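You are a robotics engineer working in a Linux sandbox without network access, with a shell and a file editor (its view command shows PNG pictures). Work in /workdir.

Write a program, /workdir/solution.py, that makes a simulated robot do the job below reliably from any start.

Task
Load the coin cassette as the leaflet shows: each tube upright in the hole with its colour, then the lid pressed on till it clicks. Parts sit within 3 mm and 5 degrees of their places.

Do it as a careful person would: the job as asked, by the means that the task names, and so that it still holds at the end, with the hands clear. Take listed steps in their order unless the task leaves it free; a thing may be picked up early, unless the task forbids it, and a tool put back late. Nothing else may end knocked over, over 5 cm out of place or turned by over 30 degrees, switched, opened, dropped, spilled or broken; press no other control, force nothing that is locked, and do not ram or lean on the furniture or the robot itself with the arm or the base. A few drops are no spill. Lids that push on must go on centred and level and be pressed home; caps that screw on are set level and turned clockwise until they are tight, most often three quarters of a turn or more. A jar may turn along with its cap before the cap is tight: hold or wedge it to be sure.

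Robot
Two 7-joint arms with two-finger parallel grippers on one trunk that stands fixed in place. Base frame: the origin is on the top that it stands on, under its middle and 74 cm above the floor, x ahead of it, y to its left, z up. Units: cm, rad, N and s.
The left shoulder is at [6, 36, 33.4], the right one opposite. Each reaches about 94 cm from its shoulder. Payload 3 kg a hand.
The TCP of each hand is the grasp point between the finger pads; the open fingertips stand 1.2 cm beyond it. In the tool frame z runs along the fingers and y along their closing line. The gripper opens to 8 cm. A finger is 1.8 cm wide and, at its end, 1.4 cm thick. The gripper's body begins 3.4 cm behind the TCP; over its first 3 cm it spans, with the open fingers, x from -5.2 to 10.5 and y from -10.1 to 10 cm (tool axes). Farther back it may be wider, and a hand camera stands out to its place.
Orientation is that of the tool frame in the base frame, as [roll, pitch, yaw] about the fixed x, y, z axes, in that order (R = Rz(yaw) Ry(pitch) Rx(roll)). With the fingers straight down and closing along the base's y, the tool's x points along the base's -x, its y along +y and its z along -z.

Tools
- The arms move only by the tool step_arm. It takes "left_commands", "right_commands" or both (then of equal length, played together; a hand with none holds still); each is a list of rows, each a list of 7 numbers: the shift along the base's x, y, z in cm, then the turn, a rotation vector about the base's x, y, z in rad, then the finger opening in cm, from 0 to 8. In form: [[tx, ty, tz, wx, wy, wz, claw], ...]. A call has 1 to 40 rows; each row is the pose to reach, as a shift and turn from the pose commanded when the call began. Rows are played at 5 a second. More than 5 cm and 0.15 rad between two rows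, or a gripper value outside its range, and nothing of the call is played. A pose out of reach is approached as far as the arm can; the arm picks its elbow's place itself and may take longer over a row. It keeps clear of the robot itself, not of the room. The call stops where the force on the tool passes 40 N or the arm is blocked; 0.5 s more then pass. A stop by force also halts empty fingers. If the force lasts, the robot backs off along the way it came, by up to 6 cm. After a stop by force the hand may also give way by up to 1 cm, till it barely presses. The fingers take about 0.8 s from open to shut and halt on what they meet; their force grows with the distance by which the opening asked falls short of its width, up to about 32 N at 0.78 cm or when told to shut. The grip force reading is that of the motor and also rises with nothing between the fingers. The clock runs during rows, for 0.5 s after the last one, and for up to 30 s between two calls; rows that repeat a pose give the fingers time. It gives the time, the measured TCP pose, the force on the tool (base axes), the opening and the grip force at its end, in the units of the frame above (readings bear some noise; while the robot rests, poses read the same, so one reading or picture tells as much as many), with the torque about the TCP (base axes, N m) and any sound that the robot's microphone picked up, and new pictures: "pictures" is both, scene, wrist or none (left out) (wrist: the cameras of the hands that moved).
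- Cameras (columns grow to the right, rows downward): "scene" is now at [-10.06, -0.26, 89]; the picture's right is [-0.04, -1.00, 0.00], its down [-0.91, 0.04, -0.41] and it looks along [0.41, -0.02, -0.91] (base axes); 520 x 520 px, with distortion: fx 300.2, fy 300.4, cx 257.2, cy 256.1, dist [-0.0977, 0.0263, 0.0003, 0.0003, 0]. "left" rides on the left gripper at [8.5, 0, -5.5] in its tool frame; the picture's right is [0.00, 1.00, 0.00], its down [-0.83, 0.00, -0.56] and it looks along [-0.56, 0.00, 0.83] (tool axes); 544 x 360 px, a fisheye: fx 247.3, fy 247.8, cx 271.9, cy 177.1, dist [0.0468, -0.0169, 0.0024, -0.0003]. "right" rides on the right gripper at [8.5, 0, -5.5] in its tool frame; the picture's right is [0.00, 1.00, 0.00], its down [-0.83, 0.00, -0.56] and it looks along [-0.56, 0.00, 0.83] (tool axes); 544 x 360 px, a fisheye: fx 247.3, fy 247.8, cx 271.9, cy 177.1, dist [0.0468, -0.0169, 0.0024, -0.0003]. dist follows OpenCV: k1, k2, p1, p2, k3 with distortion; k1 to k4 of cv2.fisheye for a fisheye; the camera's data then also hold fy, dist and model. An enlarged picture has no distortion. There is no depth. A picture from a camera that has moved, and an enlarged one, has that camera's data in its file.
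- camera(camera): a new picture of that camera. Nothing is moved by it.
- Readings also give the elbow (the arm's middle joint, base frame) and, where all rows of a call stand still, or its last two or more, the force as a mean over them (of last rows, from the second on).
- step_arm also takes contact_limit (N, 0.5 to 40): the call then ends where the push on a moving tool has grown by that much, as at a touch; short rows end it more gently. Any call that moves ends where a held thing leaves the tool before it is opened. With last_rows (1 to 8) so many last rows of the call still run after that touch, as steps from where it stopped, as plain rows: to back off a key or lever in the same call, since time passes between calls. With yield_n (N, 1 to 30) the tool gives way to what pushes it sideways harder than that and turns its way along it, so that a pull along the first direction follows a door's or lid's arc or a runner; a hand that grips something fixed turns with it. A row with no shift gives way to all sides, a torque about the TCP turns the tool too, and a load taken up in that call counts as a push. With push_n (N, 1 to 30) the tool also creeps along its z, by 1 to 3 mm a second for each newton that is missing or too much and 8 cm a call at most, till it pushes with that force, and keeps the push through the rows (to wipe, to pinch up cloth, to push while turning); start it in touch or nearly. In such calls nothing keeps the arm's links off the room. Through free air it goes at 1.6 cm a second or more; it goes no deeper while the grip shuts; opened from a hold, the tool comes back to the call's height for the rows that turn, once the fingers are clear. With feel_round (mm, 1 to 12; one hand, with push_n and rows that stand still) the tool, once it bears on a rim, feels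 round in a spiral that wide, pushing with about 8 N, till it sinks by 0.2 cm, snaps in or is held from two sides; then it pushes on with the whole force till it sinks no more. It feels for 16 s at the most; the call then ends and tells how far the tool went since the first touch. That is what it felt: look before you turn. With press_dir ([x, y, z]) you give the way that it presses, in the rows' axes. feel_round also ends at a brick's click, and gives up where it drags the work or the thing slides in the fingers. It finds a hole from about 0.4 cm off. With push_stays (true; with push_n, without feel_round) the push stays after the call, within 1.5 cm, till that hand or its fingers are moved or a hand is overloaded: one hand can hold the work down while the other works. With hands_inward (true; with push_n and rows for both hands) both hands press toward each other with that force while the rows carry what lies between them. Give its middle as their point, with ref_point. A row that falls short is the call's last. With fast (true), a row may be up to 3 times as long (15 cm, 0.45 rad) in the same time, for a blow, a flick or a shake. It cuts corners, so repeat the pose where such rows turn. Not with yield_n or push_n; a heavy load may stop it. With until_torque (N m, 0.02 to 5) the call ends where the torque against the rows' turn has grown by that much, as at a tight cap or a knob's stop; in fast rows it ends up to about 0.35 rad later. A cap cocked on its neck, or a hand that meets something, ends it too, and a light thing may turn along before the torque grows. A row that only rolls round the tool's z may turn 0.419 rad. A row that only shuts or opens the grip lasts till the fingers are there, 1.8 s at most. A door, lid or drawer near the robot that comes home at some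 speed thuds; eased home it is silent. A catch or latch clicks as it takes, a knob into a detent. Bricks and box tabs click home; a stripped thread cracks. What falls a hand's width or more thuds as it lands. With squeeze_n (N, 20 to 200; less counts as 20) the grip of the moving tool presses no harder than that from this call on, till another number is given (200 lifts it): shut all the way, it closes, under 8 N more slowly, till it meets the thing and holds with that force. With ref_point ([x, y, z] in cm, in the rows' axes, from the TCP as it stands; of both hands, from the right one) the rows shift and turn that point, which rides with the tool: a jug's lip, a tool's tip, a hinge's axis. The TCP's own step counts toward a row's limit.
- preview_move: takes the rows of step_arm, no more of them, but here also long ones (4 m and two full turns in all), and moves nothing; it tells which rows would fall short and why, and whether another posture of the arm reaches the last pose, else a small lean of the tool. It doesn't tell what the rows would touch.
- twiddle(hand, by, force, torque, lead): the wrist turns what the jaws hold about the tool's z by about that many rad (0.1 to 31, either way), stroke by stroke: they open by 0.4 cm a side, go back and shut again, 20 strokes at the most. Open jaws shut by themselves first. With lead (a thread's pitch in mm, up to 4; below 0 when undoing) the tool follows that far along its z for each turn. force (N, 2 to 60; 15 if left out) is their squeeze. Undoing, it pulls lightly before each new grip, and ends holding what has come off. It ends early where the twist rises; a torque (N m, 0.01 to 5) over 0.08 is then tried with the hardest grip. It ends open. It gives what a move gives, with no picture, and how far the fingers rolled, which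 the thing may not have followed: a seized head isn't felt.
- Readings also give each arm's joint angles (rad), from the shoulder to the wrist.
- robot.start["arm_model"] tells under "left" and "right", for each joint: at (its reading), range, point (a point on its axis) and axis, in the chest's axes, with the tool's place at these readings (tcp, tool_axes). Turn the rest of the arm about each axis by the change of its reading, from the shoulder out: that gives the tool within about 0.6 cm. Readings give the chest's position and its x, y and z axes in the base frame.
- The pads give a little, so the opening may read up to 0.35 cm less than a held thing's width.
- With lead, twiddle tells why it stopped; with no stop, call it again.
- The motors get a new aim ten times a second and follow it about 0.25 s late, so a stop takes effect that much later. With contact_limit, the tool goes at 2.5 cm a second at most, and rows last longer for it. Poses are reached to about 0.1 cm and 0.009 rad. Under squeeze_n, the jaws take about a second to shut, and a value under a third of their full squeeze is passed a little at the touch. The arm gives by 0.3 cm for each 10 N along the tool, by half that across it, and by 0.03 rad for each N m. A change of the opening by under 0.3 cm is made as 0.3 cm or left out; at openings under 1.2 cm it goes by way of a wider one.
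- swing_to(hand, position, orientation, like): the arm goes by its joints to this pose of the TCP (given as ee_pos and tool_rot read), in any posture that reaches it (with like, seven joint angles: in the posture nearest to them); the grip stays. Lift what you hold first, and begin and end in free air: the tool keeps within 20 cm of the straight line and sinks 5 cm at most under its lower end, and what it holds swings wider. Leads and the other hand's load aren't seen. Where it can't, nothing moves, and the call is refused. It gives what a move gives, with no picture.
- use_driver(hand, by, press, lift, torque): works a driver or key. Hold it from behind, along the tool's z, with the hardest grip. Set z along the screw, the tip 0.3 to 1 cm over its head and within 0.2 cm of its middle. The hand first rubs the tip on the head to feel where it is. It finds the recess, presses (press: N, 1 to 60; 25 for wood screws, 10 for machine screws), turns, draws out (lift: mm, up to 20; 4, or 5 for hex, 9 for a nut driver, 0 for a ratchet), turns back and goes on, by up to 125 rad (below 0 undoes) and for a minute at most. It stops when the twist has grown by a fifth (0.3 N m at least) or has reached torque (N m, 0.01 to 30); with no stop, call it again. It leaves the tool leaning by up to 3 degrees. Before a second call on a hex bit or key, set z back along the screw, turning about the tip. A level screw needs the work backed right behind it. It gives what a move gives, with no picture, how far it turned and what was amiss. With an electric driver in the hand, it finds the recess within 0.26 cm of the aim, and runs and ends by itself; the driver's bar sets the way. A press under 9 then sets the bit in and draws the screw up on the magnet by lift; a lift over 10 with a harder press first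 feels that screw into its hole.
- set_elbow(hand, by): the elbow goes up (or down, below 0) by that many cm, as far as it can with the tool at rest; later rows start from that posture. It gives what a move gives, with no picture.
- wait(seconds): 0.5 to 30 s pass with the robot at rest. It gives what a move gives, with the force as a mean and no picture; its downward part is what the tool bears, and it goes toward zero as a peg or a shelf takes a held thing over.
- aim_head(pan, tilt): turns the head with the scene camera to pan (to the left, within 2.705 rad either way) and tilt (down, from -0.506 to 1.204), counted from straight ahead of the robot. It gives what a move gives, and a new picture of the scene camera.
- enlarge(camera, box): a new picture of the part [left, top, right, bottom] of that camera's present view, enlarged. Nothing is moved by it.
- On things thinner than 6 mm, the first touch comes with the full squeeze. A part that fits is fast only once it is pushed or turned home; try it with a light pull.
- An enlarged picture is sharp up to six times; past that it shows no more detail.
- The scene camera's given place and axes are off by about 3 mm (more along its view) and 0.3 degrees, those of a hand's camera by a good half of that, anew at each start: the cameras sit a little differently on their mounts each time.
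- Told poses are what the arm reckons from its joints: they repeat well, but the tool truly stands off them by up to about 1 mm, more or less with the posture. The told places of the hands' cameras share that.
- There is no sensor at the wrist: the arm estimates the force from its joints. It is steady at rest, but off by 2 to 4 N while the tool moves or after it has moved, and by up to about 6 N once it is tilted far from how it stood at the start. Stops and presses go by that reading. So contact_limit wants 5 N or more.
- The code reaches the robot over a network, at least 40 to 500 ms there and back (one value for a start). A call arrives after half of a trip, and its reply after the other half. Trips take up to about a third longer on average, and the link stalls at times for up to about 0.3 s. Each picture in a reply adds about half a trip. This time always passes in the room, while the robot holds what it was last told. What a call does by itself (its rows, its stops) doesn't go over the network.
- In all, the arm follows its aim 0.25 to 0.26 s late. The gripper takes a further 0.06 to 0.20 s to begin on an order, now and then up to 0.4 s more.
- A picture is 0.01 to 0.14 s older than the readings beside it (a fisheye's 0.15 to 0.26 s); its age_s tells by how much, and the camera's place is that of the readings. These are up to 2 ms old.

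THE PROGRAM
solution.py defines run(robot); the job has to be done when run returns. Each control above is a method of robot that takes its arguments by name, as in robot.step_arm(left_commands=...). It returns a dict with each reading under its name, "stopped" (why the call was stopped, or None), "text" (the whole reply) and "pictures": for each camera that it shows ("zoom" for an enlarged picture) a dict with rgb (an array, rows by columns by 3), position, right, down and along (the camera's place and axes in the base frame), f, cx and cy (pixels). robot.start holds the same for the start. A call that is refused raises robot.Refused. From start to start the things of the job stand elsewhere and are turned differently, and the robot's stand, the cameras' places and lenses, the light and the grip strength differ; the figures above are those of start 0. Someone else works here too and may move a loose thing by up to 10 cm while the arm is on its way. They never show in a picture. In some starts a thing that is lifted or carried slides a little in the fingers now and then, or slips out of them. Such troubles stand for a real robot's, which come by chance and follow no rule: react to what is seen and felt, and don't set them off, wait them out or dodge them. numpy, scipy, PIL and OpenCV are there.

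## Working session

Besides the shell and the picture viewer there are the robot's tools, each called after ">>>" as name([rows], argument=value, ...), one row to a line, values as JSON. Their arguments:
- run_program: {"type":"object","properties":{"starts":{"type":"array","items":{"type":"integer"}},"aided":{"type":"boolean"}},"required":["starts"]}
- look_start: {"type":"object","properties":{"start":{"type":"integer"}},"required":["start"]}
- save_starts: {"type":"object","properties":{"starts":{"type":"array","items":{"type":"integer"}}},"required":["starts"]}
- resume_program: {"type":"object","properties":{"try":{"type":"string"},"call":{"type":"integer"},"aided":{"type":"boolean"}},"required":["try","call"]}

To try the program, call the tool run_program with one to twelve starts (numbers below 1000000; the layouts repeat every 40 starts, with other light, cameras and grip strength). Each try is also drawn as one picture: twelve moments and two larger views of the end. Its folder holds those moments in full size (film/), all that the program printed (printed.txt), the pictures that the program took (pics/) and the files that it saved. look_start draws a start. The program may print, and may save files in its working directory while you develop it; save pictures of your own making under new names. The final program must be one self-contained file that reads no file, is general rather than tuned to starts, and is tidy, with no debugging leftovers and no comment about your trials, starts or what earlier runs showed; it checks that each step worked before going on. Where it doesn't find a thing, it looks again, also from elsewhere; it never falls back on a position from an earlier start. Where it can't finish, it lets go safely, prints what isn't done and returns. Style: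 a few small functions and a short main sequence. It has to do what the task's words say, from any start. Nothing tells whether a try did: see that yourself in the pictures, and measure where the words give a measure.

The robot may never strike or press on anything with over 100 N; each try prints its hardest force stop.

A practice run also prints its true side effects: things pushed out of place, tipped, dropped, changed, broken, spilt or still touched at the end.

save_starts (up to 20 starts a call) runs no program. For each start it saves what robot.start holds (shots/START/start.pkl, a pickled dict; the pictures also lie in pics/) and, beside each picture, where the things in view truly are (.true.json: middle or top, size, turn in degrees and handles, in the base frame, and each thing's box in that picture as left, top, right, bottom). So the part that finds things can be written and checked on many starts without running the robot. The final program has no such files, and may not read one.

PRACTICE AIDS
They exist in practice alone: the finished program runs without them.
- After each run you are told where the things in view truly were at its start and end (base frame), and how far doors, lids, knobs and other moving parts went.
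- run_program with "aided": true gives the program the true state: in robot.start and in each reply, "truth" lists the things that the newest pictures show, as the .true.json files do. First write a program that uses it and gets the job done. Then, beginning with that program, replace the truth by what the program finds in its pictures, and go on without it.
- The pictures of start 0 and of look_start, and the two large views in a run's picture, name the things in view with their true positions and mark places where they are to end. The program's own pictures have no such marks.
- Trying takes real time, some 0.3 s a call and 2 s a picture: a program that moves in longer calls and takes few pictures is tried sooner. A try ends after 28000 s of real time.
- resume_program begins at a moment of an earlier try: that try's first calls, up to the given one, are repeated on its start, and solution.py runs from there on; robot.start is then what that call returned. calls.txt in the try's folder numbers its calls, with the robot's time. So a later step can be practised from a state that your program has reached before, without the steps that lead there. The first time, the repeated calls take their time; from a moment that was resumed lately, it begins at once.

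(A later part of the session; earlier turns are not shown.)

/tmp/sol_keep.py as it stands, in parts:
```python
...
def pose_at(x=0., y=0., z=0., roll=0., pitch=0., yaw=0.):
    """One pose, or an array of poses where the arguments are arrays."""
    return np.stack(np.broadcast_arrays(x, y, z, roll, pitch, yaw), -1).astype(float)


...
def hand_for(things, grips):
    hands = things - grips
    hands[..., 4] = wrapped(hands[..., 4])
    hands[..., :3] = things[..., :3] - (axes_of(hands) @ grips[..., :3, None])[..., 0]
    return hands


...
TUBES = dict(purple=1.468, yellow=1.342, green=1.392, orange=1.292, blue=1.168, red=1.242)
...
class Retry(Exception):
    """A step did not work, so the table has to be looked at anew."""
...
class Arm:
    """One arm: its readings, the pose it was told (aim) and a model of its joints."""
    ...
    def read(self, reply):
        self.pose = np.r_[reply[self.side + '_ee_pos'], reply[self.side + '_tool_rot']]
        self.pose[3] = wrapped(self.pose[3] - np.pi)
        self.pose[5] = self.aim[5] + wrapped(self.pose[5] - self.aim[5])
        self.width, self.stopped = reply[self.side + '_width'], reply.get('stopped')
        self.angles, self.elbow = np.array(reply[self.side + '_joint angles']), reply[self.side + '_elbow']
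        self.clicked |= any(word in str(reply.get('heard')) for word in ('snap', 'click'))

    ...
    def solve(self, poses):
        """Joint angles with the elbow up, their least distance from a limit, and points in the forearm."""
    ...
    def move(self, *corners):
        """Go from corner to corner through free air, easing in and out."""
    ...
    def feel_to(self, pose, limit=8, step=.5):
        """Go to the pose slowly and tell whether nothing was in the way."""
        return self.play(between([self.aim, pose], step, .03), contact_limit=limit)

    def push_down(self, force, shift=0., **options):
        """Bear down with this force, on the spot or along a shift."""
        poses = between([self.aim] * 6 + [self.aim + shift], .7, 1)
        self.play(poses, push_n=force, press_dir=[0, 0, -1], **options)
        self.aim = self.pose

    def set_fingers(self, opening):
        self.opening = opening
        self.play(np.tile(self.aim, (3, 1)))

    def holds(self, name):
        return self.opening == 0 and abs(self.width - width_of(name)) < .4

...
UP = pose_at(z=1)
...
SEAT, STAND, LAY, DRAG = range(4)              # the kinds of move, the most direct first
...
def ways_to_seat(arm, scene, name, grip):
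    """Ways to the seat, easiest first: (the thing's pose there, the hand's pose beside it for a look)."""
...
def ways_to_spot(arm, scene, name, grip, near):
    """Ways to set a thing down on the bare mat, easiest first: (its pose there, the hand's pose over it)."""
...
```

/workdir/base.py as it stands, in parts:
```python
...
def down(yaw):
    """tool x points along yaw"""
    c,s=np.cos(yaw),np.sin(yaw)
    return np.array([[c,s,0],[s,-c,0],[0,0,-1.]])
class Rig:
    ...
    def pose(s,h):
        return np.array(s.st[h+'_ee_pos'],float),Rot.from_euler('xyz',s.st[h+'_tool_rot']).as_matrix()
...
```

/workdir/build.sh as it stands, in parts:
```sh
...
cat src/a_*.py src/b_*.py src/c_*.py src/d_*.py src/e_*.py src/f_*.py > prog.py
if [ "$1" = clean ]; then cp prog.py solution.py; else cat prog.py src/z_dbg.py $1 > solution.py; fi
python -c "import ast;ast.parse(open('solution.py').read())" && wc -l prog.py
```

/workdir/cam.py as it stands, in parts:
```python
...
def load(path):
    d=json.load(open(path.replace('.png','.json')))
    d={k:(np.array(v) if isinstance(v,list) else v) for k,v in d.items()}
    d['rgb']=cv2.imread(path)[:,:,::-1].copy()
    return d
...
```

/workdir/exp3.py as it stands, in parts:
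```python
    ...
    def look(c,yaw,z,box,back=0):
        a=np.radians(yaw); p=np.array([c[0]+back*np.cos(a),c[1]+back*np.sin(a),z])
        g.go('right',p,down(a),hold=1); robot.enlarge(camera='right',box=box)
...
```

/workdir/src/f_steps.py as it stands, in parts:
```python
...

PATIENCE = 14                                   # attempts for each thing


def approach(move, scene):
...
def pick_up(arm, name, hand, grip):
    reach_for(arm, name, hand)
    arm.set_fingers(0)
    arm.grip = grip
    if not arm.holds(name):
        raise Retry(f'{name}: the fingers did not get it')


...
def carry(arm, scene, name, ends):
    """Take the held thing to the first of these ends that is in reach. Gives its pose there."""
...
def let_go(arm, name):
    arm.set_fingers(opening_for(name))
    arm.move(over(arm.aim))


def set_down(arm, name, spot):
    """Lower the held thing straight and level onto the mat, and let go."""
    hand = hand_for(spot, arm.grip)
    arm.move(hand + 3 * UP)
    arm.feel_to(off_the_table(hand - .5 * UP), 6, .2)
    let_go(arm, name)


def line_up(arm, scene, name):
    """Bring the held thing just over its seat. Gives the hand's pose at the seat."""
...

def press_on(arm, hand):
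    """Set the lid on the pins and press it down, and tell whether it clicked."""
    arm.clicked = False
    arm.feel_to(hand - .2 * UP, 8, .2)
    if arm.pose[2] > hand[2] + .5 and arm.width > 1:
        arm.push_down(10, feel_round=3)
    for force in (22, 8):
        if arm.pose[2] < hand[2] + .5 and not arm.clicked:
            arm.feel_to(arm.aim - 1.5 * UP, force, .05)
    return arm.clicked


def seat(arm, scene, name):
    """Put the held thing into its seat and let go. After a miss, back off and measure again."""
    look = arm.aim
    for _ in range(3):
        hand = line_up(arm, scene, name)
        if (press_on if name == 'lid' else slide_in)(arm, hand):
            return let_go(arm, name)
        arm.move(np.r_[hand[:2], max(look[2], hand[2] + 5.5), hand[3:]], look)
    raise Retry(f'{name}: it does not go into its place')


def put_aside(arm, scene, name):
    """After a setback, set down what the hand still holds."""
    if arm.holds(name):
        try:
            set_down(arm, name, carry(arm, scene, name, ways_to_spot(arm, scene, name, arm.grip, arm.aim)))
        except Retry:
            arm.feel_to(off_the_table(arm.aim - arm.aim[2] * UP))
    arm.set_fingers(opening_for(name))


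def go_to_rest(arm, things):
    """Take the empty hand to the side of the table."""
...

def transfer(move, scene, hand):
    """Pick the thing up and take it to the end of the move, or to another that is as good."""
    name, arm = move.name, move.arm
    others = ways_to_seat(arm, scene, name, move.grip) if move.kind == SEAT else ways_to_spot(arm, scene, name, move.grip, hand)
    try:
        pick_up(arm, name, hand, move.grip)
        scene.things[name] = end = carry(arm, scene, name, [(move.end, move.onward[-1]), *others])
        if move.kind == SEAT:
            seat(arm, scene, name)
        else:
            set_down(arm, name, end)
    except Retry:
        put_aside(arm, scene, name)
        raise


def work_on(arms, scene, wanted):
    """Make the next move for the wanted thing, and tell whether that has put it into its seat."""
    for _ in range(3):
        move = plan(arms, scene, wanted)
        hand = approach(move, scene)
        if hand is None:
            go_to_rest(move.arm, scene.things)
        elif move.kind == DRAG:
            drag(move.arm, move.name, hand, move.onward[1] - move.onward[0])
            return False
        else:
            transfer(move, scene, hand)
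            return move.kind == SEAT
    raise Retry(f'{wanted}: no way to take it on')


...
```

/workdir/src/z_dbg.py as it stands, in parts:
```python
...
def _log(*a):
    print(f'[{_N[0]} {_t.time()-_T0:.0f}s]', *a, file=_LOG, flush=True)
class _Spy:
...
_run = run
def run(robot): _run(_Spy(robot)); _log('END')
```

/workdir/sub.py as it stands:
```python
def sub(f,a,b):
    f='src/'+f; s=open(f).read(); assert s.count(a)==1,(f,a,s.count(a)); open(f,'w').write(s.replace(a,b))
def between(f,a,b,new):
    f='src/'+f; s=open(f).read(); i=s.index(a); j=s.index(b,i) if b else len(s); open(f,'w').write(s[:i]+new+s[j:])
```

View /workdir/v/a.png

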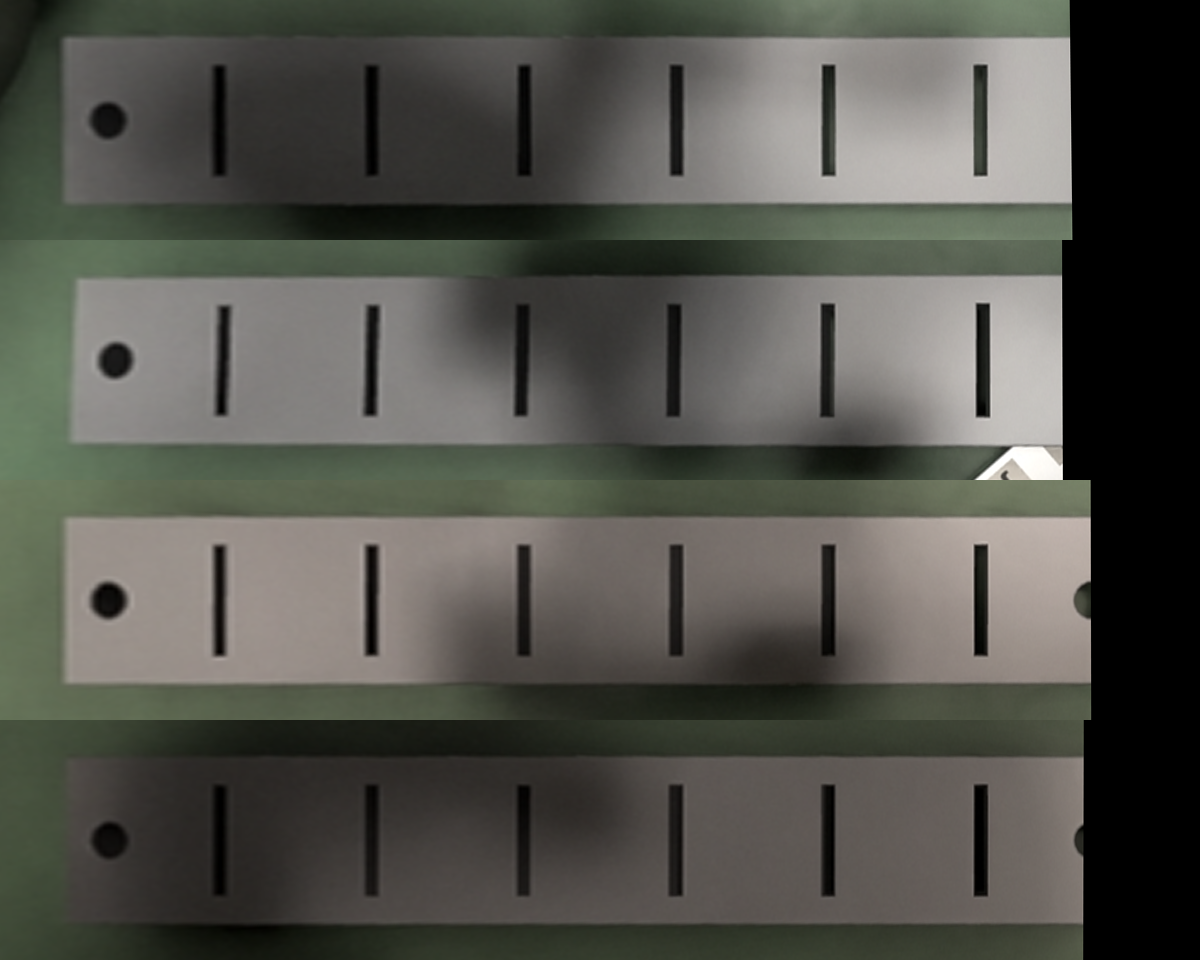

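```bash
cd /workdir && cat src/e_plan.py
```

```text
# ---------------------------------------------------------------- planning

LOOK_HEIGHT = 14                                # of the TCP over a thing, before it is grasped
LEVELS = np.array([8, 12, 15, 18, 23, 32, 41])  # at which the TCP may travel
HUBS = grid((22, 32, 44), (-40, -24, -8, 8, 24, 40))        # by way of which it may travel
Move = namedtuple('Move', 'name kind arm grip skew there onward end')
SEAT, STAND, LAY, DRAG = range(4)              # the kinds of move, the most direct first


def opening_for(name, skew=0.):
    return min((width_of(name) + 1.8 * abs(np.sin(skew))) / np.cos(skew) + 2.4, 8)


def grips_for(name):
    """Ways to hold a thing, by the kind of move: to seat it, to stand it elsewhere, to lay it anew."""
    def ways(degrees, spots):
        grips = pose_at(pitch=np.radians(np.repeat(degrees, len(spots))))
        grips[:, :3] = -(axes_of(grips) @ np.tile(spots, (len(degrees), 1))[..., None])[..., 0]
        return grips

    if name == 'lid':
        along = grid((0, -4, 4, -8, 8), 0, .65)
        return [ways([0], along[:1]), ways([0, -15, 15, 30], along), ways([-45, -30, 45], along)]
    return [ways([0, -15, 15, -25, 25], grid(0, 0, 3.05)),
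            ways([-55, -48, -40, -30, -15, 0, 15, 30, 40, 48, 55, 65, 75], grid(0, 0, 2.75)),
            ways([-140, -130, -120, -105, -90, -75, -65, 90, 105, 120, 130, 140], grid(0, 0, (0, -2, 2, -3.8, 3.8)))]


def off_the_table(hands):
    """The same poses, raised where the fingertips would touch the table."""
    lowest = .3 + 1.2 * np.cos(hands[..., 4]) + .9 * abs(np.sin(hands[..., 4]))
    return hands + pose_at(z=np.maximum(lowest - hands[..., 2], 0))


def over(hands):
    return hands + pose_at(z=np.maximum(LOOK_HEIGHT - hands[..., 2], 5.5))


def in_the_way(arm, things, name=None):
    """All that the arm has to keep off while it deals with the named thing."""
    return {**without(things, name), 'shoulder': pose_at(*arm.shoulder[:2] * (1, -1))}


def joint_room(arm, obstacles, hands):
    """How far the joints are from a limit at each hand pose: below 0 if out of reach or the forearm would touch."""
    _, room, forearm = arm.solve(hands)
    return np.where(gap(without(obstacles, *ROBOT), forearm).min(1) > 6.5, room, -1)


def awkwardness(arm, obstacles, hands, opening):
    """A cost for each hand pose, infinite where it is out of reach or would touch something."""
    cost, room = np.full(len(hands), np.inf), joint_room(arm, obstacles, hands)
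    fit = (room > .04) & (abs(hands[:, 4]) < 1.35)
    if fit.any():
        points = to_base(hands[fit], hand_points(opening))
        cost[fit] = 5 * (.35 - room[fit]).clip(0) + abs(hands[fit, 4]) + .3 * CHANCE.random(fit.sum())
        cost[fit] += .3 * (28 - np.linalg.norm(hands[fit, :2] - obstacles['shoulder'][:2], axis=1)).clip(0)
        for pad, price in ((.6, np.inf), (1.4, 2), (3, 1)):
            cost[fit] += np.where(gap(obstacles, points, pad).min(1) < 0, price, 0)
    return cost


def grasps(holds, things, name):
    """The ways to take a thing, given the grips for each arm, easiest first: (arm, hand pose, grip, skew).

    Fingers that come down skew on a lying tube turn it into line as they shut.
    """
    pose, found = things[name], []
    if is_standing(name, pose):
        turned = pose * (1, 1, 1, 0, 0, 0) + pose_at(yaw=np.arange(24) * np.pi / 12)
    else:
        turned = np.array([pose, pose * (1, 1, 1, -1, -1, 1) + pose_at(yaw=np.pi)])
    for arm, skew in product(holds, (0, -.3, .3, -.6, .6, -.85, .85) if name in TUBES and len(turned) == 2 else [0]):
        poses = np.repeat(turned, len(holds[arm]), 0)
        hands = off_the_table(hand_for(poses, np.tile(holds[arm], (len(turned), 1))))
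        grips, hands = grip_of(hands, poses), arm.unwound(hands + pose_at(yaw=skew))
        obstacles, opening = in_the_way(arm, things, name), opening_for(name, skew)
        cost = awkwardness(arm, obstacles, hands, opening) + 3 * abs(skew) + .2 * np.linalg.norm(grips[:, :3], axis=1)
        cost += .02 * np.linalg.norm(hands[:, :2] - arm.shoulder[:2], axis=1)
        for k in np.flatnonzero((cost < np.inf) & (arm.solve(over(hands))[1] > .02)):
            if gap({name: pose}, to_base(hands[k], hand_points(opening))).min() > .15 + .4 * abs(skew) and (
                    not skew or gap(obstacles, to_base(thing_in(hands[k], grips[k]), hull(name))).min() > -.7):
                found.append((cost[k], arm, hands[k], grips[k], skew))
    return [way[1:] for way in sorted(found, key=lambda way: way[0])]


def ways_to_seat(arm, scene, name, grip):
    """Ways to the seat, easiest first: (the thing's pose there, the hand's pose beside it for a look)."""
    frame, obstacles = scene.things['frame'], in_the_way(arm, scene.things, name)
    aside, rises = (10, (6.5,)) if name == 'lid' else (7, (5.5, 13))
    turn, side, rise = grid((0, np.pi), (-1, 1), rises).T
    seats = arm.unwound(seat_of(name, frame) + pose_at(yaw=turn))
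    hands = hand_for(seats, grip)
    besides = hands + pose_at(*np.outer(axes_of(frame)[:2, 1], side * aside), rise)
    cost = sum(awkwardness(arm, obstacles, poses, opening_for(name)) for poses in (hands, besides)) + side + rise / 3
    cost[gap(obstacles, to_base(thing_in(besides, grip), hull(name)), 1.5).min(1) < 1] = np.inf
    return [(seats[k], besides[k]) for k in np.argsort(cost) if cost[k] < np.inf]


def ways_to_spot(arm, scene, name, grip, near):
    """Ways to set a thing down on the bare mat, easiest first: (its pose there, the hand's pose over it)."""
    obstacles = in_the_way(arm, scene.things, name)
    pitch = 0 if -1.05 < wrapped(grip[4]) < 1.4 else np.pi / 2 * np.sign(wrapped(grip[4]))
    height = .8 if name == 'lid' else TUBES[name] if pitch else HALF
    spots = arm.unwound(grid(np.arange(18, 56, 3), np.arange(-45, 46, 3), height, 0, pitch, np.arange(12) * np.pi / 6))
    spots = spots[np.hypot(spots[:, 0] - arm.shoulder[0], abs(spots[:, 1]) - abs(arm.shoulder[1])) > 31]
    outline = to_base(spots, hull(name)[::3])
    room = gap(without(obstacles, 'table'), outline * (1, 1, 0) + (0, 0, .5)).min(1)
    cost = sum(.05 * np.linalg.norm(spots[:, :2] - end[:2], axis=1) for end in (near, scene.things['frame']))
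    cost += abs(spots[:, 5] - near[5]) / 3 - .7 * room.clip(0, 10)
    cost -= 6 * scene.bare(spots[:, None, :3] + circle(0, 0, 0, 13, 12)[:, :3]).mean(1)
    cost[(room < 2.5) | ~scene.bare(outline).all(1)] = np.inf
    best = np.argsort(cost)[:900]
    hands = hand_for(spots[best], grip)
    cost = cost[best] + awkwardness(arm, obstacles, off_the_table(hands), opening_for(name))
    return [(spots[best[k]], hands[k] + 6 * UP) for k in np.argsort(cost) if cost[k] < np.inf]


def clear_routes(arm, obstacles, points, start, goal, lowest):
    """Ways up, across and down to the goal on which the hand's points stay clear, low and short ones first."""
    def clear(poses, pad):
        swept = to_base(poses, points)
        return np.minimum(gap(obstacles, swept, pad), gap(obstacles, swept - (0, 0, 2), pad)).min(1) > 0

    def tops(pose, pad):
        """The pose raised to each level, or else to the nearest level that will do."""
        poses = pose + pose_at(z=(LEVELS.clip(lowest) - pose[2]).clip(0))
        fit = np.flatnonzero((np.minimum.accumulate(joint_room(arm, obstacles, poses)) > .01) & clear(poses, pad))
        return {level: tuple(poses[fit[abs(fit - level).argmin()]]) for level in range(len(LEVELS)) if len(fit)}.values()

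    def length(way):
        return np.linalg.norm(np.diff([start, *way, goal], axis=0)[:, :3] * (1, 1, 2), axis=1).sum() + 8 * len(way)

    for pad in (1.4, .5):
        ways = [list(ends) for ends in np.array(sorted(set(zip(tops(start, pad), tops(goal, pad)))))]
        ways += [[a, np.r_[hub, max(a[2], b[2]), (a + b)[3:] / 2], b] for a, b in ways for hub in HUBS]
        for way in sorted(ways, key=length):
            if all(clear(between(way, step, step / 13), pad).all() for step in (12, 2)) \
                    and joint_room(arm, obstacles, between(way, 4, .25)).min() > .01:
                yield way + [goal]


def route(arm, obstacles, points, goal, lowest=0, before=(), after=()):
    """The corners of a clear way to the goal that the arm can follow between those before and after, or None.

    A slanted hand may also begin by drawing back along its fingers.
    """
    start = [arm.aim, *before][-1]
    back = start + pose_at(*np.outer(axes_of(start)[:, 2], (2, 5)))
    may_back = abs(start[4]) > .5 and gap(without(obstacles, *ROBOT), to_base(back, points)).min() > 0
    for first in [[], [back[1]]][:1 + may_back]:
        for way in islice(clear_routes(arm, obstacles, points, [start, *first][-1], goal, lowest), 0, 13, 4):
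            if arm.can_follow([*before, *first, *way, *after]):
                return first + way
    return None


def ways_on(arm, scene, name, grip, ends, before=()):
    """Those of the first ends that the arm can carry the thing to: (the corners of the way, its pose there)."""
    points = np.r_[hand_points(width_of(name)), to_base(grip, hull(name))]
    for end, look in islice(ends, 5):
        corners = route(arm, in_the_way(arm, scene.things, name), points, look, 0, before, [hand_for(end, grip)])
        if corners:
            yield corners, end


def holds_for(arms, scene, name):
    """For each kind of grasp, the grips that each arm may use. For the seat: the least slanted that get there."""
    grips, seating = grips_for(name), {}
    for arm, grip in product(arms, grips[SEAT]):
        if arm not in seating and any(ways_on(arm, scene, name, grip, ways_to_seat(arm, scene, name, grip))):
            seating[arm] = grip[None]
    return [seating, dict.fromkeys(arms, grips[STAND]), dict.fromkeys(arms, grips[LAY])]


def helps(holds, scene, name, spot, kind):
    """Whether a thing at this spot can be taken further by a more direct kind of move."""
    return any(any(carries(holds, scene.having(name, spot), name, better, 3)) for better in range(kind))


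def carries(holds, scene, name, kind, tries=24):
    """The moves of this kind that carry a thing nearer to its seat."""
    found = grasps(holds[kind], scene.things, name)
    for arm, hand, grip, skew in (found[:6] + found[6::3])[:tries]:
        there = route(arm, in_the_way(arm, scene.things), hand_points(opening_for(name, skew)), over(hand), 18, (), [hand])
        if there:
            ends = ways_to_seat(arm, scene, name, grip) if kind == SEAT else (
                way for way in ways_to_spot(arm, scene, name, grip, hand)[:120:4] if helps(holds, scene, name, way[0], kind))
            for onward, end in islice(ways_on(arm, scene, name, grip, ends, there + [hand]), 2):
                yield Move(name, kind, arm, grip, skew, there, onward, end)


def presses(name, pose):
    """Hand poses that put the shut fingertips just over the top of a lying thing."""
    tops = to_base(pose, grid((-11, -6, 0, 6, 11), (-1.2, 1.2), 0) if name == 'lid' else grid(0, 0, np.linspace(-4.2, 4.2, 5)))
    hands = grid(0, 0, .4 + TUBES.get(name, .8), 0, np.arange(-1, .8, .25), np.arange(24) * np.pi / 12)
    tips = (axes_of(hands) @ pose_at(.9 * np.sign(hands[:, 4]), 0, -1.2)[:, :3, None])[..., 0]
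    hands = (hands + pose_at(*(tops[:, None] - tips).transpose(2, 0, 1))).reshape(-1, 6)
    return hands[gap({name: pose}, to_base(hands, hand_points(0))).min(1) > 0]


def strokes(arm, scene, name):
    """The straight ways in which the arm can drag a thing over the mat: (room gained, shift, hand poses)."""
    def room(shift):
        return gap(without(obstacles, 'table'), outline + shift[:3] + (0, 0, 4)).clip(0, 12).mean()

    pose, obstacles = scene.things[name], in_the_way(arm, scene.things, name)
    outline, starts = to_base(pose, hull(name)), arm.unwound(presses(name, pose))
    first = awkwardness(arm, obstacles, starts, 0)
    for heading in pose[5] + np.arange(0, 6.2, np.pi / 6 if name == 'lid' else np.pi):
        way, best = pose_at(np.cos(heading), np.sin(heading)), np.argsort(first)[:300]
        hands, cost = starts[best], first[best]
        for shift in np.outer(np.arange(2.5, 21, 2.5), way):
            cost = np.maximum(cost, awkwardness(arm, obstacles, hands + shift, 0))
            hands, cost = hands[cost < np.inf], cost[cost < np.inf]
            if not len(hands) or gap(without(obstacles, 'table'), outline + shift[:3]).min() < -.8:
                break
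            x, y = (pose + shift)[:2]
            if x > 12 and (abs(y) < 36 or scene.bare((pose + shift + 15 * way)[None, None, :3]).all()):
                yield room(shift) - room(0 * shift), shift, hands[np.argsort(cost)[:15:5]]


def drags(holds, scene, name):
    """The moves that drag a lying thing to where it can be grasped, then those that only make it freer."""
    found = [(*stroke, arm) for arm in holds[LAY] for stroke in strokes(arm, scene, name)]
    for must_help, (gain, shift, hands, arm) in product((True, False), sorted(found, key=lambda way: -way[0])[:24]):
        end = laid_flat(name, scene.things[name] + shift)
        if helps(holds, scene, name, end, DRAG) if must_help else gain > .5:
            for hand in hands:
                onward = [hand, hand + shift]
                there = route(arm, in_the_way(arm, scene.things), hand_points(0), over(hand), 18, (), onward)
                if there:
                    yield Move(name, DRAG, arm, grip_of(hand, scene.things[name]), 0, there, onward, end)


def best_move(arms, scene, name, kinds):
    """Of the easiest moves for a thing, the one that lifts it least and seats it straightest, or None."""
    holds = holds_for(arms, scene, name)
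    for kind in kinds if holds[SEAT] else ():
        moves = list(islice(drags(holds, scene, name), 1) if kind == DRAG else islice(carries(holds, scene, name, kind), 6))
        if moves:
            return min(moves, key=lambda move: max(20, *(corner[2] for corner in move.onward))
                       + 30 * abs(move.grip[4]) * (kind == SEAT))
    return None


def plan(arms, scene, wanted):
    """The next move for the wanted thing, or else for one that is in its way."""
    def distance(name):
        return np.linalg.norm((scene.things[name] - places)[:, :2], axis=1).min()

    if wanted not in scene.things:
        raise Retry(f'{wanted}: not to be seen')
    places, cleared = np.array([scene.things[wanted], seat_of(wanted, scene.things['frame'])]), scene
    near = [name for name in without(SEATS, wanted, *scene.seated) if name in scene.things and distance(name) < 22]
    move = best_move(arms, scene, wanted, (SEAT, STAND, LAY))
    for name in sorted(near, key=distance):
        cleared = cleared.having(name, -100 * UP)
        if not move and best_move(arms, cleared, wanted, (SEAT, STAND, LAY)):
            move = best_move(arms, scene, name, (STAND, LAY))
    if not move and not is_standing(wanted, scene.things[wanted]):
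        move = best_move(arms, scene, wanted, [DRAG])
    if not move:
        raise Retry(f'{wanted}: no way to reach it')
    return move
```

```bash
cd /workdir && cat src/d_scene.py; cat sub.py
```

```text
# ---------------------------------------------------------------- the table

UP = pose_at(z=1)
CHANCE = np.random.default_rng(1)               # so that a second attempt differs from the first
ROBOT = {'pole': pose_at(), 'base 1': pose_at(6, 36), 'base 2': pose_at(6, -36)}
FIXTURES = ('frame', 36, 1), ('leaflet', 24, .8), ('tape', 1, .6), ('stand 1', 24, .8), ('stand 2', 24, .8)


def coin_vote(view, name, pose):
    """Above 0 where a tube's label, which is next to its coin, shows at its z end."""
    r, eye = TUBES[name], to_local(pose, view.eye)
    angles = np.arctan2(eye[1], eye[0]) + np.linspace(-1.25, 1.25, 14)
    bands = [[(r * np.cos(a), r * np.sin(a), z) for a in angles] for z in (-4.6, -4.35, -4.1, -2, 0, 2, 4.1, 4.35, 4.6)]
    tints = view.sample(view.tint, to_base(pose, np.array(bands)))
    own = np.median(tints[3:6], (0, 1))
    coloured = (tints @ own / (own @ own + .01)).clip(0, 1).mean(1)
    return coloured[:3].mean() - coloured[6:].mean()


class Scene:
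    """The poses of the things that a set of views shows. Those named as loaded were felt to go home."""

    def __init__(self, views, loaded, thorough):
        self.views, self.loaded, self.thorough = views, loaded, thorough
        self.things, self.scores, self.seated = {}, {}, []
        for name, turns, least in FIXTURES:
            self.keep(name, *search(views, name.split()[0], self.things, turns=turns), least)
        if 'frame' not in self.things:
            return
        patches = {name: to_base(self.things['frame'], PATCH + (x, 0, 0)) for name, x in HOLES.items()}
        self.plain_views = [view.ignoring(patches) for view in views]
        # The coins make red look partly orange, and orange partly yellow, so red claims its place first.
        for name in [*reversed(TUBES), 'lid']:
            self.keep(name, *self.find(name), .8 if name == 'lid' else .5)
        mat = TABLE[self.bare(TABLE[None])[0]]
        self.things.update(ROBOT, table=pose_at(), wall=pose_at(np.percentile(mat[:, 0], 99) + 1))

    def keep(self, name, pose, score, least):
        if score > least:
            self.things[name], self.scores[name] = pose, score

    def is_plain(self):
        """Whether all that matters was seen clearly."""
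        return all(self.scores.get(name, 0) > .85 for name in ('frame', 'leaflet', 'stand 2', *SEATS))

    def having(self, name, pose):
        """The scene as it will be with one thing moved."""
        scene = copy(self)
        scene.things = {**self.things, name: pose}
        return scene

    def bare(self, points):
        """Whether some view shows the bare mat at each of these rows of points."""
        return np.max([view.colour('mat', points[..., :2] @ np.eye(2, 3)) for view in self.views], 0) > .6

    def find_at_rest(self, name):
        """The best pose of a thing on the mat or in a hole, and its score."""
        look = self.plain_views, name, self.things
        if name == 'lid':
            return search(*look, .8, 0, 36)
        holes = [hole for thing in HOLES_IN if thing in self.things for hole in to_base(self.things[thing], HOLES_IN[thing])]
        in_hole = partial(free_likeness, self.plain_views, name, without(self.things, *HOLES_IN))
        return best_of([search(*look, HALF, 0, 1), search(*look, TUBES[name], np.pi / 2)]
                       + [climb(in_hole, pose_at(*hole), pose_at(.2, .2), 6) for hole in holes])

    def find_askew(self, name):
        """The best pose of a thing that leans or lies on another, and its score less a handicap."""
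        rests = grid((3, 6, 9, 13), (0, .4) if name == 'lid' else (.3, .9, 1.5))
        pose, score = best_of(
            search(self.plain_views, name, self.things, *rest, play=pose_at(z=1, pitch=.15)) for rest in rests)
        return pose, score - .1 * len(self.views)

    def is_seated(self, name, elsewhere):
        """Whether a thing is in its seat, where it is partly hidden, given its best score anywhere."""
        seen = likeness(self.views, name, seat_of(name, self.things['frame'])[None])[0] / len(self.views)
        elsewhere /= len(self.views)
        if name == 'lid':
            return name in self.loaded and seen > .25
        if name in self.loaded:
            return 'lid' in self.loaded or seen > 0 or elsewhere < .2
        return seen > max(.05, elsewhere - .15)

    def find(self, name):
        """The pose of a tube or the lid, and its score."""
        pose, score = self.find_at_rest(name)
        if self.is_seated(name, score):
            self.seated.append(name)
            return seat_of(name, self.things['frame']), np.inf
        if self.thorough and score < .4 * len(self.views):
            pose, score = best_of([(pose, score), self.find_askew(name)])
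        if name in TUBES and abs(pose[4]) > 1 and sum(coin_vote(view, name, pose) for view in self.views) < 0:
            pose = flipped(pose)
        return pose, score


def survey(robot, arms, head, loaded, thorough):
    """Look over the table from the head and the resting hands, and from more places if that leaves a doubt."""
    views = [enlarged(robot, 'scene', head, grid((-2, 62), (-10 * arm.sign, 54 * arm.sign), 0)) for arm in arms]
    views += [arm.look_at(grid((2, 58), (40 * arm.sign, -5 * arm.sign), 0)) for arm in arms]
    if not thorough and (scene := Scene(views, loaded, False)).is_plain():
        return scene
    for arm in arms:
        for lookout in (pose_at(4, -38 * arm.sign), pose_at(10, -20 * arm.sign, pitch=.5)):
            arm.move(arm.rest + lookout + pose_at(*CHANCE.random(2) * (6, -6 * arm.sign)))
            views.append(View(robot.camera(camera=arm.side)['pictures'][arm.side]))
        arm.move(arm.rest)
    scene = Scene(views, loaded, True)
    if 'frame' not in scene.things:
        raise Retry('frame: not to be seen')
    return scene
def sub(f,a,b):
    f='src/'+f; s=open(f).read(); assert s.count(a)==1,(f,a,s.count(a)); open(f,'w').write(s.replace(a,b))
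def between(f,a,b,new):
    f='src/'+f; s=open(f).read(); i=s.index(a); j=s.index(b,i) if b else len(s); open(f,'w').write(s[:i]+new+s[j:])
```

```bash
cd /workdir && ls src; cat src/x_drag.py 2>/dev/null | head -40; sed -n 1,40p t_plan.py; python - <<'E'
import pickle, numpy as np, prog as P
np.set_printoptions(precision=2,suppress=True,linewidth=200)
class R: start=pickle.load(open('shots/14/start.pkl','rb'))
for side in ('left','right'):
    a=P.Arm(R,side); print(side,a.model['range'].T)
    for x in (30,35,40,45):
      for yaw in (np.pi,0 if side=='left' else 2*np.pi):
        s=a.sign*(1 if yaw==np.pi else -1)
        p=P.pose_at(x,0,27,s*np.array([0,.8,1.57]),0,yaw)
        q,room,_=a.solve(p); print(x,round(yaw,1),q[-1],room)
E
```

```text
a_shapes.py
b_see.py
c_arm.py
d_scene.py
e_plan.py
f_steps.py
x_collect.py
x_drift.py
x_post.py
x_prev.py
x_push.py
z_dbg.py
import time,sys,pickle
exec(open('prog.py').read())
np.set_printoptions(precision=1,suppress=True,linewidth=200)
class R:
    Refused=KeyError
    def preview_move(s,**k): assert len(list(k.values())[0])<=40; return dict(text='every row is in reach')
C=pickle.load(open('scenes.pkl','rb'))
def setup(st,flip=False):
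    r=R(); r.start=pickle.load(open(f'shots/{st}/start.pkl','rb')); arms=[Arm(r,s) for s in('left','right')]
    for a in arms: a.aim=a.rest
    sc=Scene.__new__(Scene); sc.things={k:v.copy() for k,v in C[st][0].items()}; sc.seated=[]
    sc.bare=lambda p: C[st][1][(p[...,0]+10).round().astype(int).clip(0,90),(p[...,1]+70).round().astype(int).clip(0,140)] | (gap({k:v for k,v in C[st][0].items() if k in SEATS},p*(1,1,0)+(0,0,.5))<2)
    if flip:
        for n in TUBES:
            if abs(sc.things[n][4])>.1: sc.things[n]=sc.things[n]-pose_at(pitch=np.pi)
    return arms,sc
def solve_one(arms,sc,n):
    s=''
    for it in range(6):
        try: m=plan(arms,sc,n)
        except Retry as e: return s+f'**{n} FAIL {sc.things[n][[0,1,5]]} '
        s+=f"{m.name[0]}{m.arm.side[0].upper()}"+(f"DRAG({sc.things[m.name][:2].round().astype(int)}>{m.end[:2].astype(int)})" if m.kind==DRAG else f"z{max(p[2] for p in m.onward):.0f}"+('t'*int(abs(m.grip[4])>.1) if m.kind==SEAT else f"(g{np.degrees(m.grip[4]):.0f} {sc.things[m.name][:2].round().astype(int)})"))+' '
        sc.things[m.name]=m.end
        if m.kind==SEAT: return s
    return s+'**LOOP '
def simulate(st,flip=False):
    arms,sc=setup(st,flip); s=f'{st}{"f"*flip}: '; T=time.time()
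    for n in SEATS:
        s+=solve_one(arms,sc,n); sc.things[n]=seat_of(n,sc.things['frame']); sc.seated.append(n)
    print(s,f'{time.time()-T:.0f}s',flush=True)
if __name__=='__main__':
    for st in map(int,sys.argv[1:]) if sys.argv[1:] else sorted(C): simulate(st)
left [[-2.86 -1.73 -2.86  0.1  -2.86 -0.58 -3.65]
 [ 2.86  1.73  2.86  3.04  2.86  3.12  2.08]]
30 3.1 [ 0.64 -0.21  0.    2.9   2.16  1.31 -1.19] [0.5  0.26 0.14]
30 0 [ 0.64 -0.21  0.    2.9   2.15  1.31 -4.34] [ 0.5   0.18 -0.69]
35 3.1 [ 0.54 -0.1   0.    2.77  2.06  1.34 -1.16] [0.6  0.36 0.26]
35 0 [ 0.54 -0.1   0.    2.77  2.06  1.34 -4.3 ] [ 0.6   0.15 -0.66]
40 3.1 [ 0.47  0.01  0.    2.64  1.99  1.36 -1.13] [0.7  0.47 0.39]
40 0 [ 0.47  0.01  0.    2.64  1.99  1.36 -4.27] [ 0.7   0.13 -0.62]
45 3.1 [ 0.41  0.11  0.    2.51  1.93  1.37 -1.08] [0.82 0.6  0.53]
45 0 [ 0.41  0.11  0.    2.51  1.93  1.37 -4.23] [ 0.82  0.13 -0.58]
right [[-2.86 -1.73 -2.86  0.1  -2.86 -0.58 -3.65]
 [ 2.86  1.73  2.86  3.04  2.86  3.12  2.08]]
30 3.1 [ 0.64 -0.21  0.    2.9   2.16  1.31 -1.19] [0.5  0.26 0.14]
30 6.3 [ 0.64 -0.21  0.    2.9   2.16  1.31 -4.34] [ 0.51  0.18 -0.69]
35 3.1 [ 0.54 -0.1   0.    2.77  2.06  1.34 -1.16] [0.6  0.36 0.26]
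35 6.3 [ 0.54 -0.1   0.    2.77  2.06  1.34 -4.3 ] [ 0.6   0.15 -0.66]
40 3.1 [ 0.47  0.01  0.    2.64  1.99  1.36 -1.13] [0.7  0.47 0.39]
40 6.3 [ 0.47  0.01  0.    2.64  1.99  1.36 -4.27] [ 0.7   0.13 -0.62]
45 3.1 [ 0.41  0.11  0.    2.51  1.93  1.37 -1.08] [0.82 0.6  0.53]
45 6.3 [ 0.41  0.11  0.    2.51  1.93  1.37 -4.23] [ 0.83  0.13 -0.58]
```

```bash
cd /workdir && cp -r src src_v3 && python - <<'E'
from sub import *
sub('f_steps.py','''PATIENCE = 14                                   # attempts for each thing
''','''PATIENCE = 14                                   # attempts for each thing
HANDOVER = pose_at(35, 0, 26, yaw=np.pi)        # between the arms and over all that is on the table
''')
between('f_steps.py','def press_on(','def put_aside(','''def press_on(arm, hand):
    """Set the lid on the pins and press till it clicks, and tell whether it went down on them."""
    arm.feel_to(hand - .2 * UP, 8, .2)
    if arm.pose[2] > hand[2] + .5 and arm.width > 1:
        arm.push_down(10, feel_round=3)
    for force in (22, 30):
        if arm.pose[2] < hand[2] + .5 and not arm.clicked:
            arm.feel_to(arm.aim - 1.5 * UP, force, .05)
    return arm.clicked or arm.pose[2] < hand[2] + .5


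def seat(arm, scene, name):
    """Put the held thing into its seat and let go. After a miss, back off and measure again.

    Gives False, with the lid still in the hand, where that goes down again and again without a click.
    """
    look, arm.clicked, times_down = arm.aim, False, 0
    for _ in range(4):
        hand = line_up(arm, scene, name)
        times_down += (slide_in if name in TUBES else press_on)(arm, hand)
        if times_down and (name in TUBES or arm.clicked):
            let_go(arm, name)
            return True
        arm.move(np.r_[hand[:2], max(look[2], hand[2] + 5.5), hand[3:]], look)
        if times_down == 2:
            return False
    raise Retry(f'{name}: it does not go into its place')


''')
between('f_steps.py','def transfer(','def work_on(','''def turn_over(giver, taker, scene):
    """Pass the lid to the other hand, which takes it by its other face, and set it down."""
    def facing(arm, back=0, roll=np.pi / 2):
        lid = HANDOVER + pose_at(y=arm.sign * back, roll=arm.sign * roll)
        return hand_for(lid, arm.grip * (1, 1, 1, 0, 0, 0))

    taker.grip = pose_at(3.5, 0, -.7)
    carry(giver, scene, 'lid', [(HANDOVER, facing(giver, roll=0))])
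    giver.move(facing(giver))
    taker.move(facing(taker, 25, 0) + 8 * UP, facing(taker, 6))
    if taker.feel_to(facing(taker)):
        taker.set_fingers(0)
    if taker.holds('lid'):
        giver, taker = taker, giver
    taker.set_fingers(8)
    taker.move(facing(taker, 6), facing(taker, 25, 0) + 8 * UP)
    go_to_rest(taker, scene.things)
    giver.move(facing(giver, roll=0))
    put_aside(giver, scene, 'lid')


def transfer(arms, move, scene, hand):
    """Take the thing to the end of the move, or to another that is as good, and tell whether it is seated."""
    name, arm = move.name, move.arm
    others = ways_to_seat(arm, scene, name, move.grip) if move.kind == SEAT else ways_to_spot(arm, scene, name, move.grip, hand)
    try:
        pick_up(arm, name, hand, move.grip)
        scene.things[name] = end = carry(arm, scene, name, [(move.end, move.onward[-1]), *others])
        if move.kind != SEAT:
            set_down(arm, name, end)
        elif seat(arm, scene, name):
            return True
        else:
            print('lid: no click, so it is upside down')
            turn_over(arm, arms[arm is arms[0]], scene)
        return False
    except Retry:
        for arm in arms:
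            put_aside(arm, scene, name)
        raise


''')
sub('f_steps.py','''            transfer(move, scene, hand)
            return move.kind == SEAT
''','''            return transfer(arms, move, scene, hand)
''')
s=open('src/z_dbg.py').read()
s=s.replace("def run(robot): _run(_Spy(robot)); _log('END')",'''def _spy(robot):
    s = _Spy(robot)
    if 'arm_model' not in s.start or len(s.start.get('pictures') or {}) < 3:
        st = dict(s.start)
        if 'arm_model' not in st: st = {**_pk.load(open('/workdir/shots/0/start.pkl', 'rb')), **st}
        st['pictures'] = {c: robot.camera(camera=c)['pictures'][c] for c in ('left', 'right', 'scene')}
        s.start = st
    return s
def run(robot): _run(_spy(robot)); _log('END')''')
open('src/z_dbg.py','w').write(s)
E
./build.sh
```

```text
1174 prog.py
```

>>> resume_program(try="022_start14", call=405)

```text
start 14: the program ran to its end; ended at 999 s after 124 calls; force stops 0; side effects: none; picture: runs/024_start14/film.png
truly, at the start (base frame, cm): cassette frame middle [37.1, 9.6, 6.4], turned -97.0 degrees; two euro tube middle [26.6, -21.3, 1.4], turned 87.0 degrees; one euro tube middle [37.7, 48.5, 5.3], turned -116.0 degrees; fifty cent tube middle [13.0, -2.0, 5.3], turned 46.0 degrees; twenty cent tube middle [34.4, 31.5, 6.0], turned -59.0 degrees; ten cent tube middle [38.8, -12.3, 6.0], turned -103.0 degrees; five cent tube middle [34.1, 36.3, 6.0], turned -70.0 degrees; cassette lid middle [15.3, 15.9, 0.8], turned 33.0 degrees; leaflet middle [62.6, 3.9, 13.3], turned -90.0 degrees; tube stand middle [34.1, 36.3, 1.4], turned -87.0 degrees; tube stand middle [38.4, -17.1, 1.4], turned -94.0 degrees
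truly, at the end (base frame, cm): cassette frame middle [37.1, 9.6, 6.4], turned -97.0 degrees; two euro tube middle [38.7, 19.0, 6.5], turned -161.0 degrees; one euro tube middle [38.2, 15.2, 6.5], turned 147.0 degrees; fifty cent tube middle [37.8, 11.4, 6.5], turned 143.0 degrees; twenty cent tube middle [37.3, 7.6, 6.5], turned 144.0 degrees; ten cent tube middle [36.8, 3.9, 6.5], turned -155.0 degrees; five cent tube middle [36.4, 0.1, 6.5], turned -167.0 degrees; cassette lid middle [37.5, 9.5, 12.7], turned -97.0 degrees
lid: no click, so it is upside down
done
```

```bash
cd /workdir && grep -v SURVEY runs/024_start14/log.txt | sed -E 's/stopped in row ([0-9]*) \([a-z]* hand\): the force on the tool changed by as much as was asked; the/STOP\1/' | cut -c1-200
```

```text
[10 28s] PLAN lid right there [ 29.97 -66.05  42.     0.     0.15   4.71] [ 32.   -40.    42.     0.     0.08   5.01] [24.18 14.4  18.    0.    0.    5.3 ] [24.18 14.4  14.    0.    0.    5.3 ] grip [
[10 28s]   carry [24.18 14.4   8.    0.    0.    5.3 ] [27.17 10.97 19.9   0.    0.    4.58] [27.17 10.97 19.9   0.    0.    4.58]
[14 32s]   set_elbow right 5.0 [6.8, -19.01, 61.3] [-1.4, -0.3, 2.6, 2.3, 0.3, 0.6, -1.1] 
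[15 34s]   fit lid [24.182, 14.397, 0.8, 0.0, 0.0, 5.301] -> [24.72, 13.581, 1.142, 0.0, 0.0, 5.303] q [0.76, 0.76] col 0.74
[18 38s]   step right {'contact_limit': 8} [24.71, 13.6, 1.53] F [-1.8, -0.8, -0.2] w 6.59  
[23 44s]   step right {'contact_limit': 15} [27.24, 11.0, 19.91] F [-0.3, -0.4, -2.3] w 4.18  
[24 45s]   fit frame [36.683, 9.696, 0.0, 0.0, 0.0, 4.58] -> [37.33, 9.18, -0.107, 0.0, 0.001, 4.568] q [0.51, 0.51] col 0.40
[25 47s]   fit lid [0.0, 0.0, -0.7, 0.0, 0.0, 0.0] -> [-0.122, -0.08, -0.234, 0.002, 0.003, 0.003] q [0.57, 0.49, 0.38] col 0.42
[29 55s]   step right {'contact_limit': 8} [37.85, 9.04, 14.27] F [-0.7, -1.8, 1.2] w 4.18 STOP16 
[30 69s]   step right {'push_n': 10, 'press_dir': [0, 0, -1], 'feel_round': 3} [37.79, 9.19, 13.76] F [-0.4, -1.2, -0.1] w 4.18 stopped in row 6 (right hand): it sank and bears again, or is held from 
[33 73s]   fit frame [37.33, 9.18, -0.107, 0.0, 0.001, 4.568] -> [37.119, 9.24, -0.067, 0.0, 0.002, 4.583] q [0.66, 0.64] col 0.44
[34 75s]   fit lid [-0.122, -0.08, -0.234, 0.002, 0.003, 0.003] -> [-0.007, -0.035, -0.285, 0.001, 0.012, 0.009] q [0.51, 0.55, 0.4] col 0.41
[38 84s]   step right {'contact_limit': 8} [37.5, 9.22, 13.25] F [0.7, 1.2, 0.4] w 4.18 STOP21 
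[39 89s]   step right {'contact_limit': 22} [37.51, 9.21, 13.23] F [0.6, -0.4, -1.7] w 4.18 STOP18 
[40 95s]   step right {'contact_limit': 30} [37.51, 9.22, 13.21] F [0.1, -0.2, 0.5] w 4.18 STOP22 
[43 100s]   fit frame [37.119, 9.24, -0.067, 0.0, 0.002, 4.583] -> [37.009, 9.262, -0.009, -0.001, 0.002, 4.586] q [0.64, 0.65] col 0.43
[44 102s]   fit lid [-0.007, -0.035, -0.285, 0.001, 0.012, 0.009] -> [0.066, -0.107, -0.377, 0.001, 0.016, 0.005] q [0.77, 0.77, 0.6] col 0.42
[48 111s]   step right {'contact_limit': 8} [37.54, 9.2, 13.22] F [0.7, -2.3, 0.9] w 4.18 STOP21 
[49 115s]   step right {'contact_limit': 22} [37.54, 9.2, 13.21] F [0.0, -0.8, 0.6] w 4.18 STOP16 
[50 121s]   step right {'contact_limit': 30} [37.54, 9.2, 13.19] F [-0.7, -0.2, -0.5] w 4.18 STOP23 
[55 129s]   step right {'contact_limit': 15} [35.13, -0.19, 26.38] F [-0.3, -0.5, -1.9] w 4.18  
[59 142s]   step left {'contact_limit': 8} [38.47, 0.7, 25.98] F [-0.2, 0.0, -0.7] w 7.96  
[69 162s]   step left {} [22.42, -7.43, 12.06] F [0.8, 0.4, -1.3] w 0.0 stopped in row 17 (left hand): the held thing left the tool; the commanded pose is now the thud
[69 162s] RETRY stopped in row 17 (left hand): the held thing left the tool; the commanded pose is now the measured one
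[70 164s]   step left {'contact_limit': 8} [22.41, -7.46, 2.85] F [0.2, 0.3, -0.8] w 0.0 STOP21  
[77 170s]   set_elbow left 1.9 [-2.01, 33.3, 65.0] [-0.6, -0.5, -0.3, 2.3, -0.0, 1.4, -2.4] 
[92 194s] PLAN lid left there [30.   66.   42.    0.    0.15  1.57] [21.98 -3.33 23.    0.    0.   -1.1 ] [21.98 -3.33 14.    0.    0.   -1.1 ] grip [ 0.   0.  -0.7  0.   0.   0. ] top 20 SEAT 
[92 194s]   carry [21.98 -3.33 18.    0.    0.   -1.1 ] [27.17 10.97 19.9   0.    0.    1.44] [27.17 10.97 19.9   0.    0.    1.44]
[96 199s]   fit lid [21.977, -3.335, 0.8, 0.0, 0.0, -1.099] -> [22.711, -3.789, 0.708, 0.0, 0.0, -1.096] q [0.87, 0.87] col 0.76
[99 203s]   step left {'contact_limit': 8} [22.72, -3.78, 1.48] F [0.5, 0.4, -0.5] w 6.59  
[105 214s]   step left {'contact_limit': 15} [27.17, 11.02, 19.9] F [1.2, 0.2, -1.5] w 4.18  
[106 215s]   fit frame [36.684, 9.717, 0.0, 0.0, 0.0, 4.581] -> [36.917, 9.712, -0.065, -0.001, -0.001, 4.581] q [0.67, 0.68] col 0.40
[107 217s]   fit lid [0.0, 0.0, -0.7, 0.0, 0.0, 0.0] -> [-0.043, 0.056, -0.778, 0.001, -0.006, 0.0] q [0.7, 0.7, 0.7] col 0.43
[111 226s]   step left {'contact_limit': 8} [37.42, 9.71, 13.85] F [1.1, 0.3, 0.4] w 4.18 STOP20  
[112 231s]   step left {'contact_limit': 22} [37.53, 9.69, 13.33] F [4.5, 0.2, -4.0] w 4.18 STOP19  snap
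[121 249s] END
```

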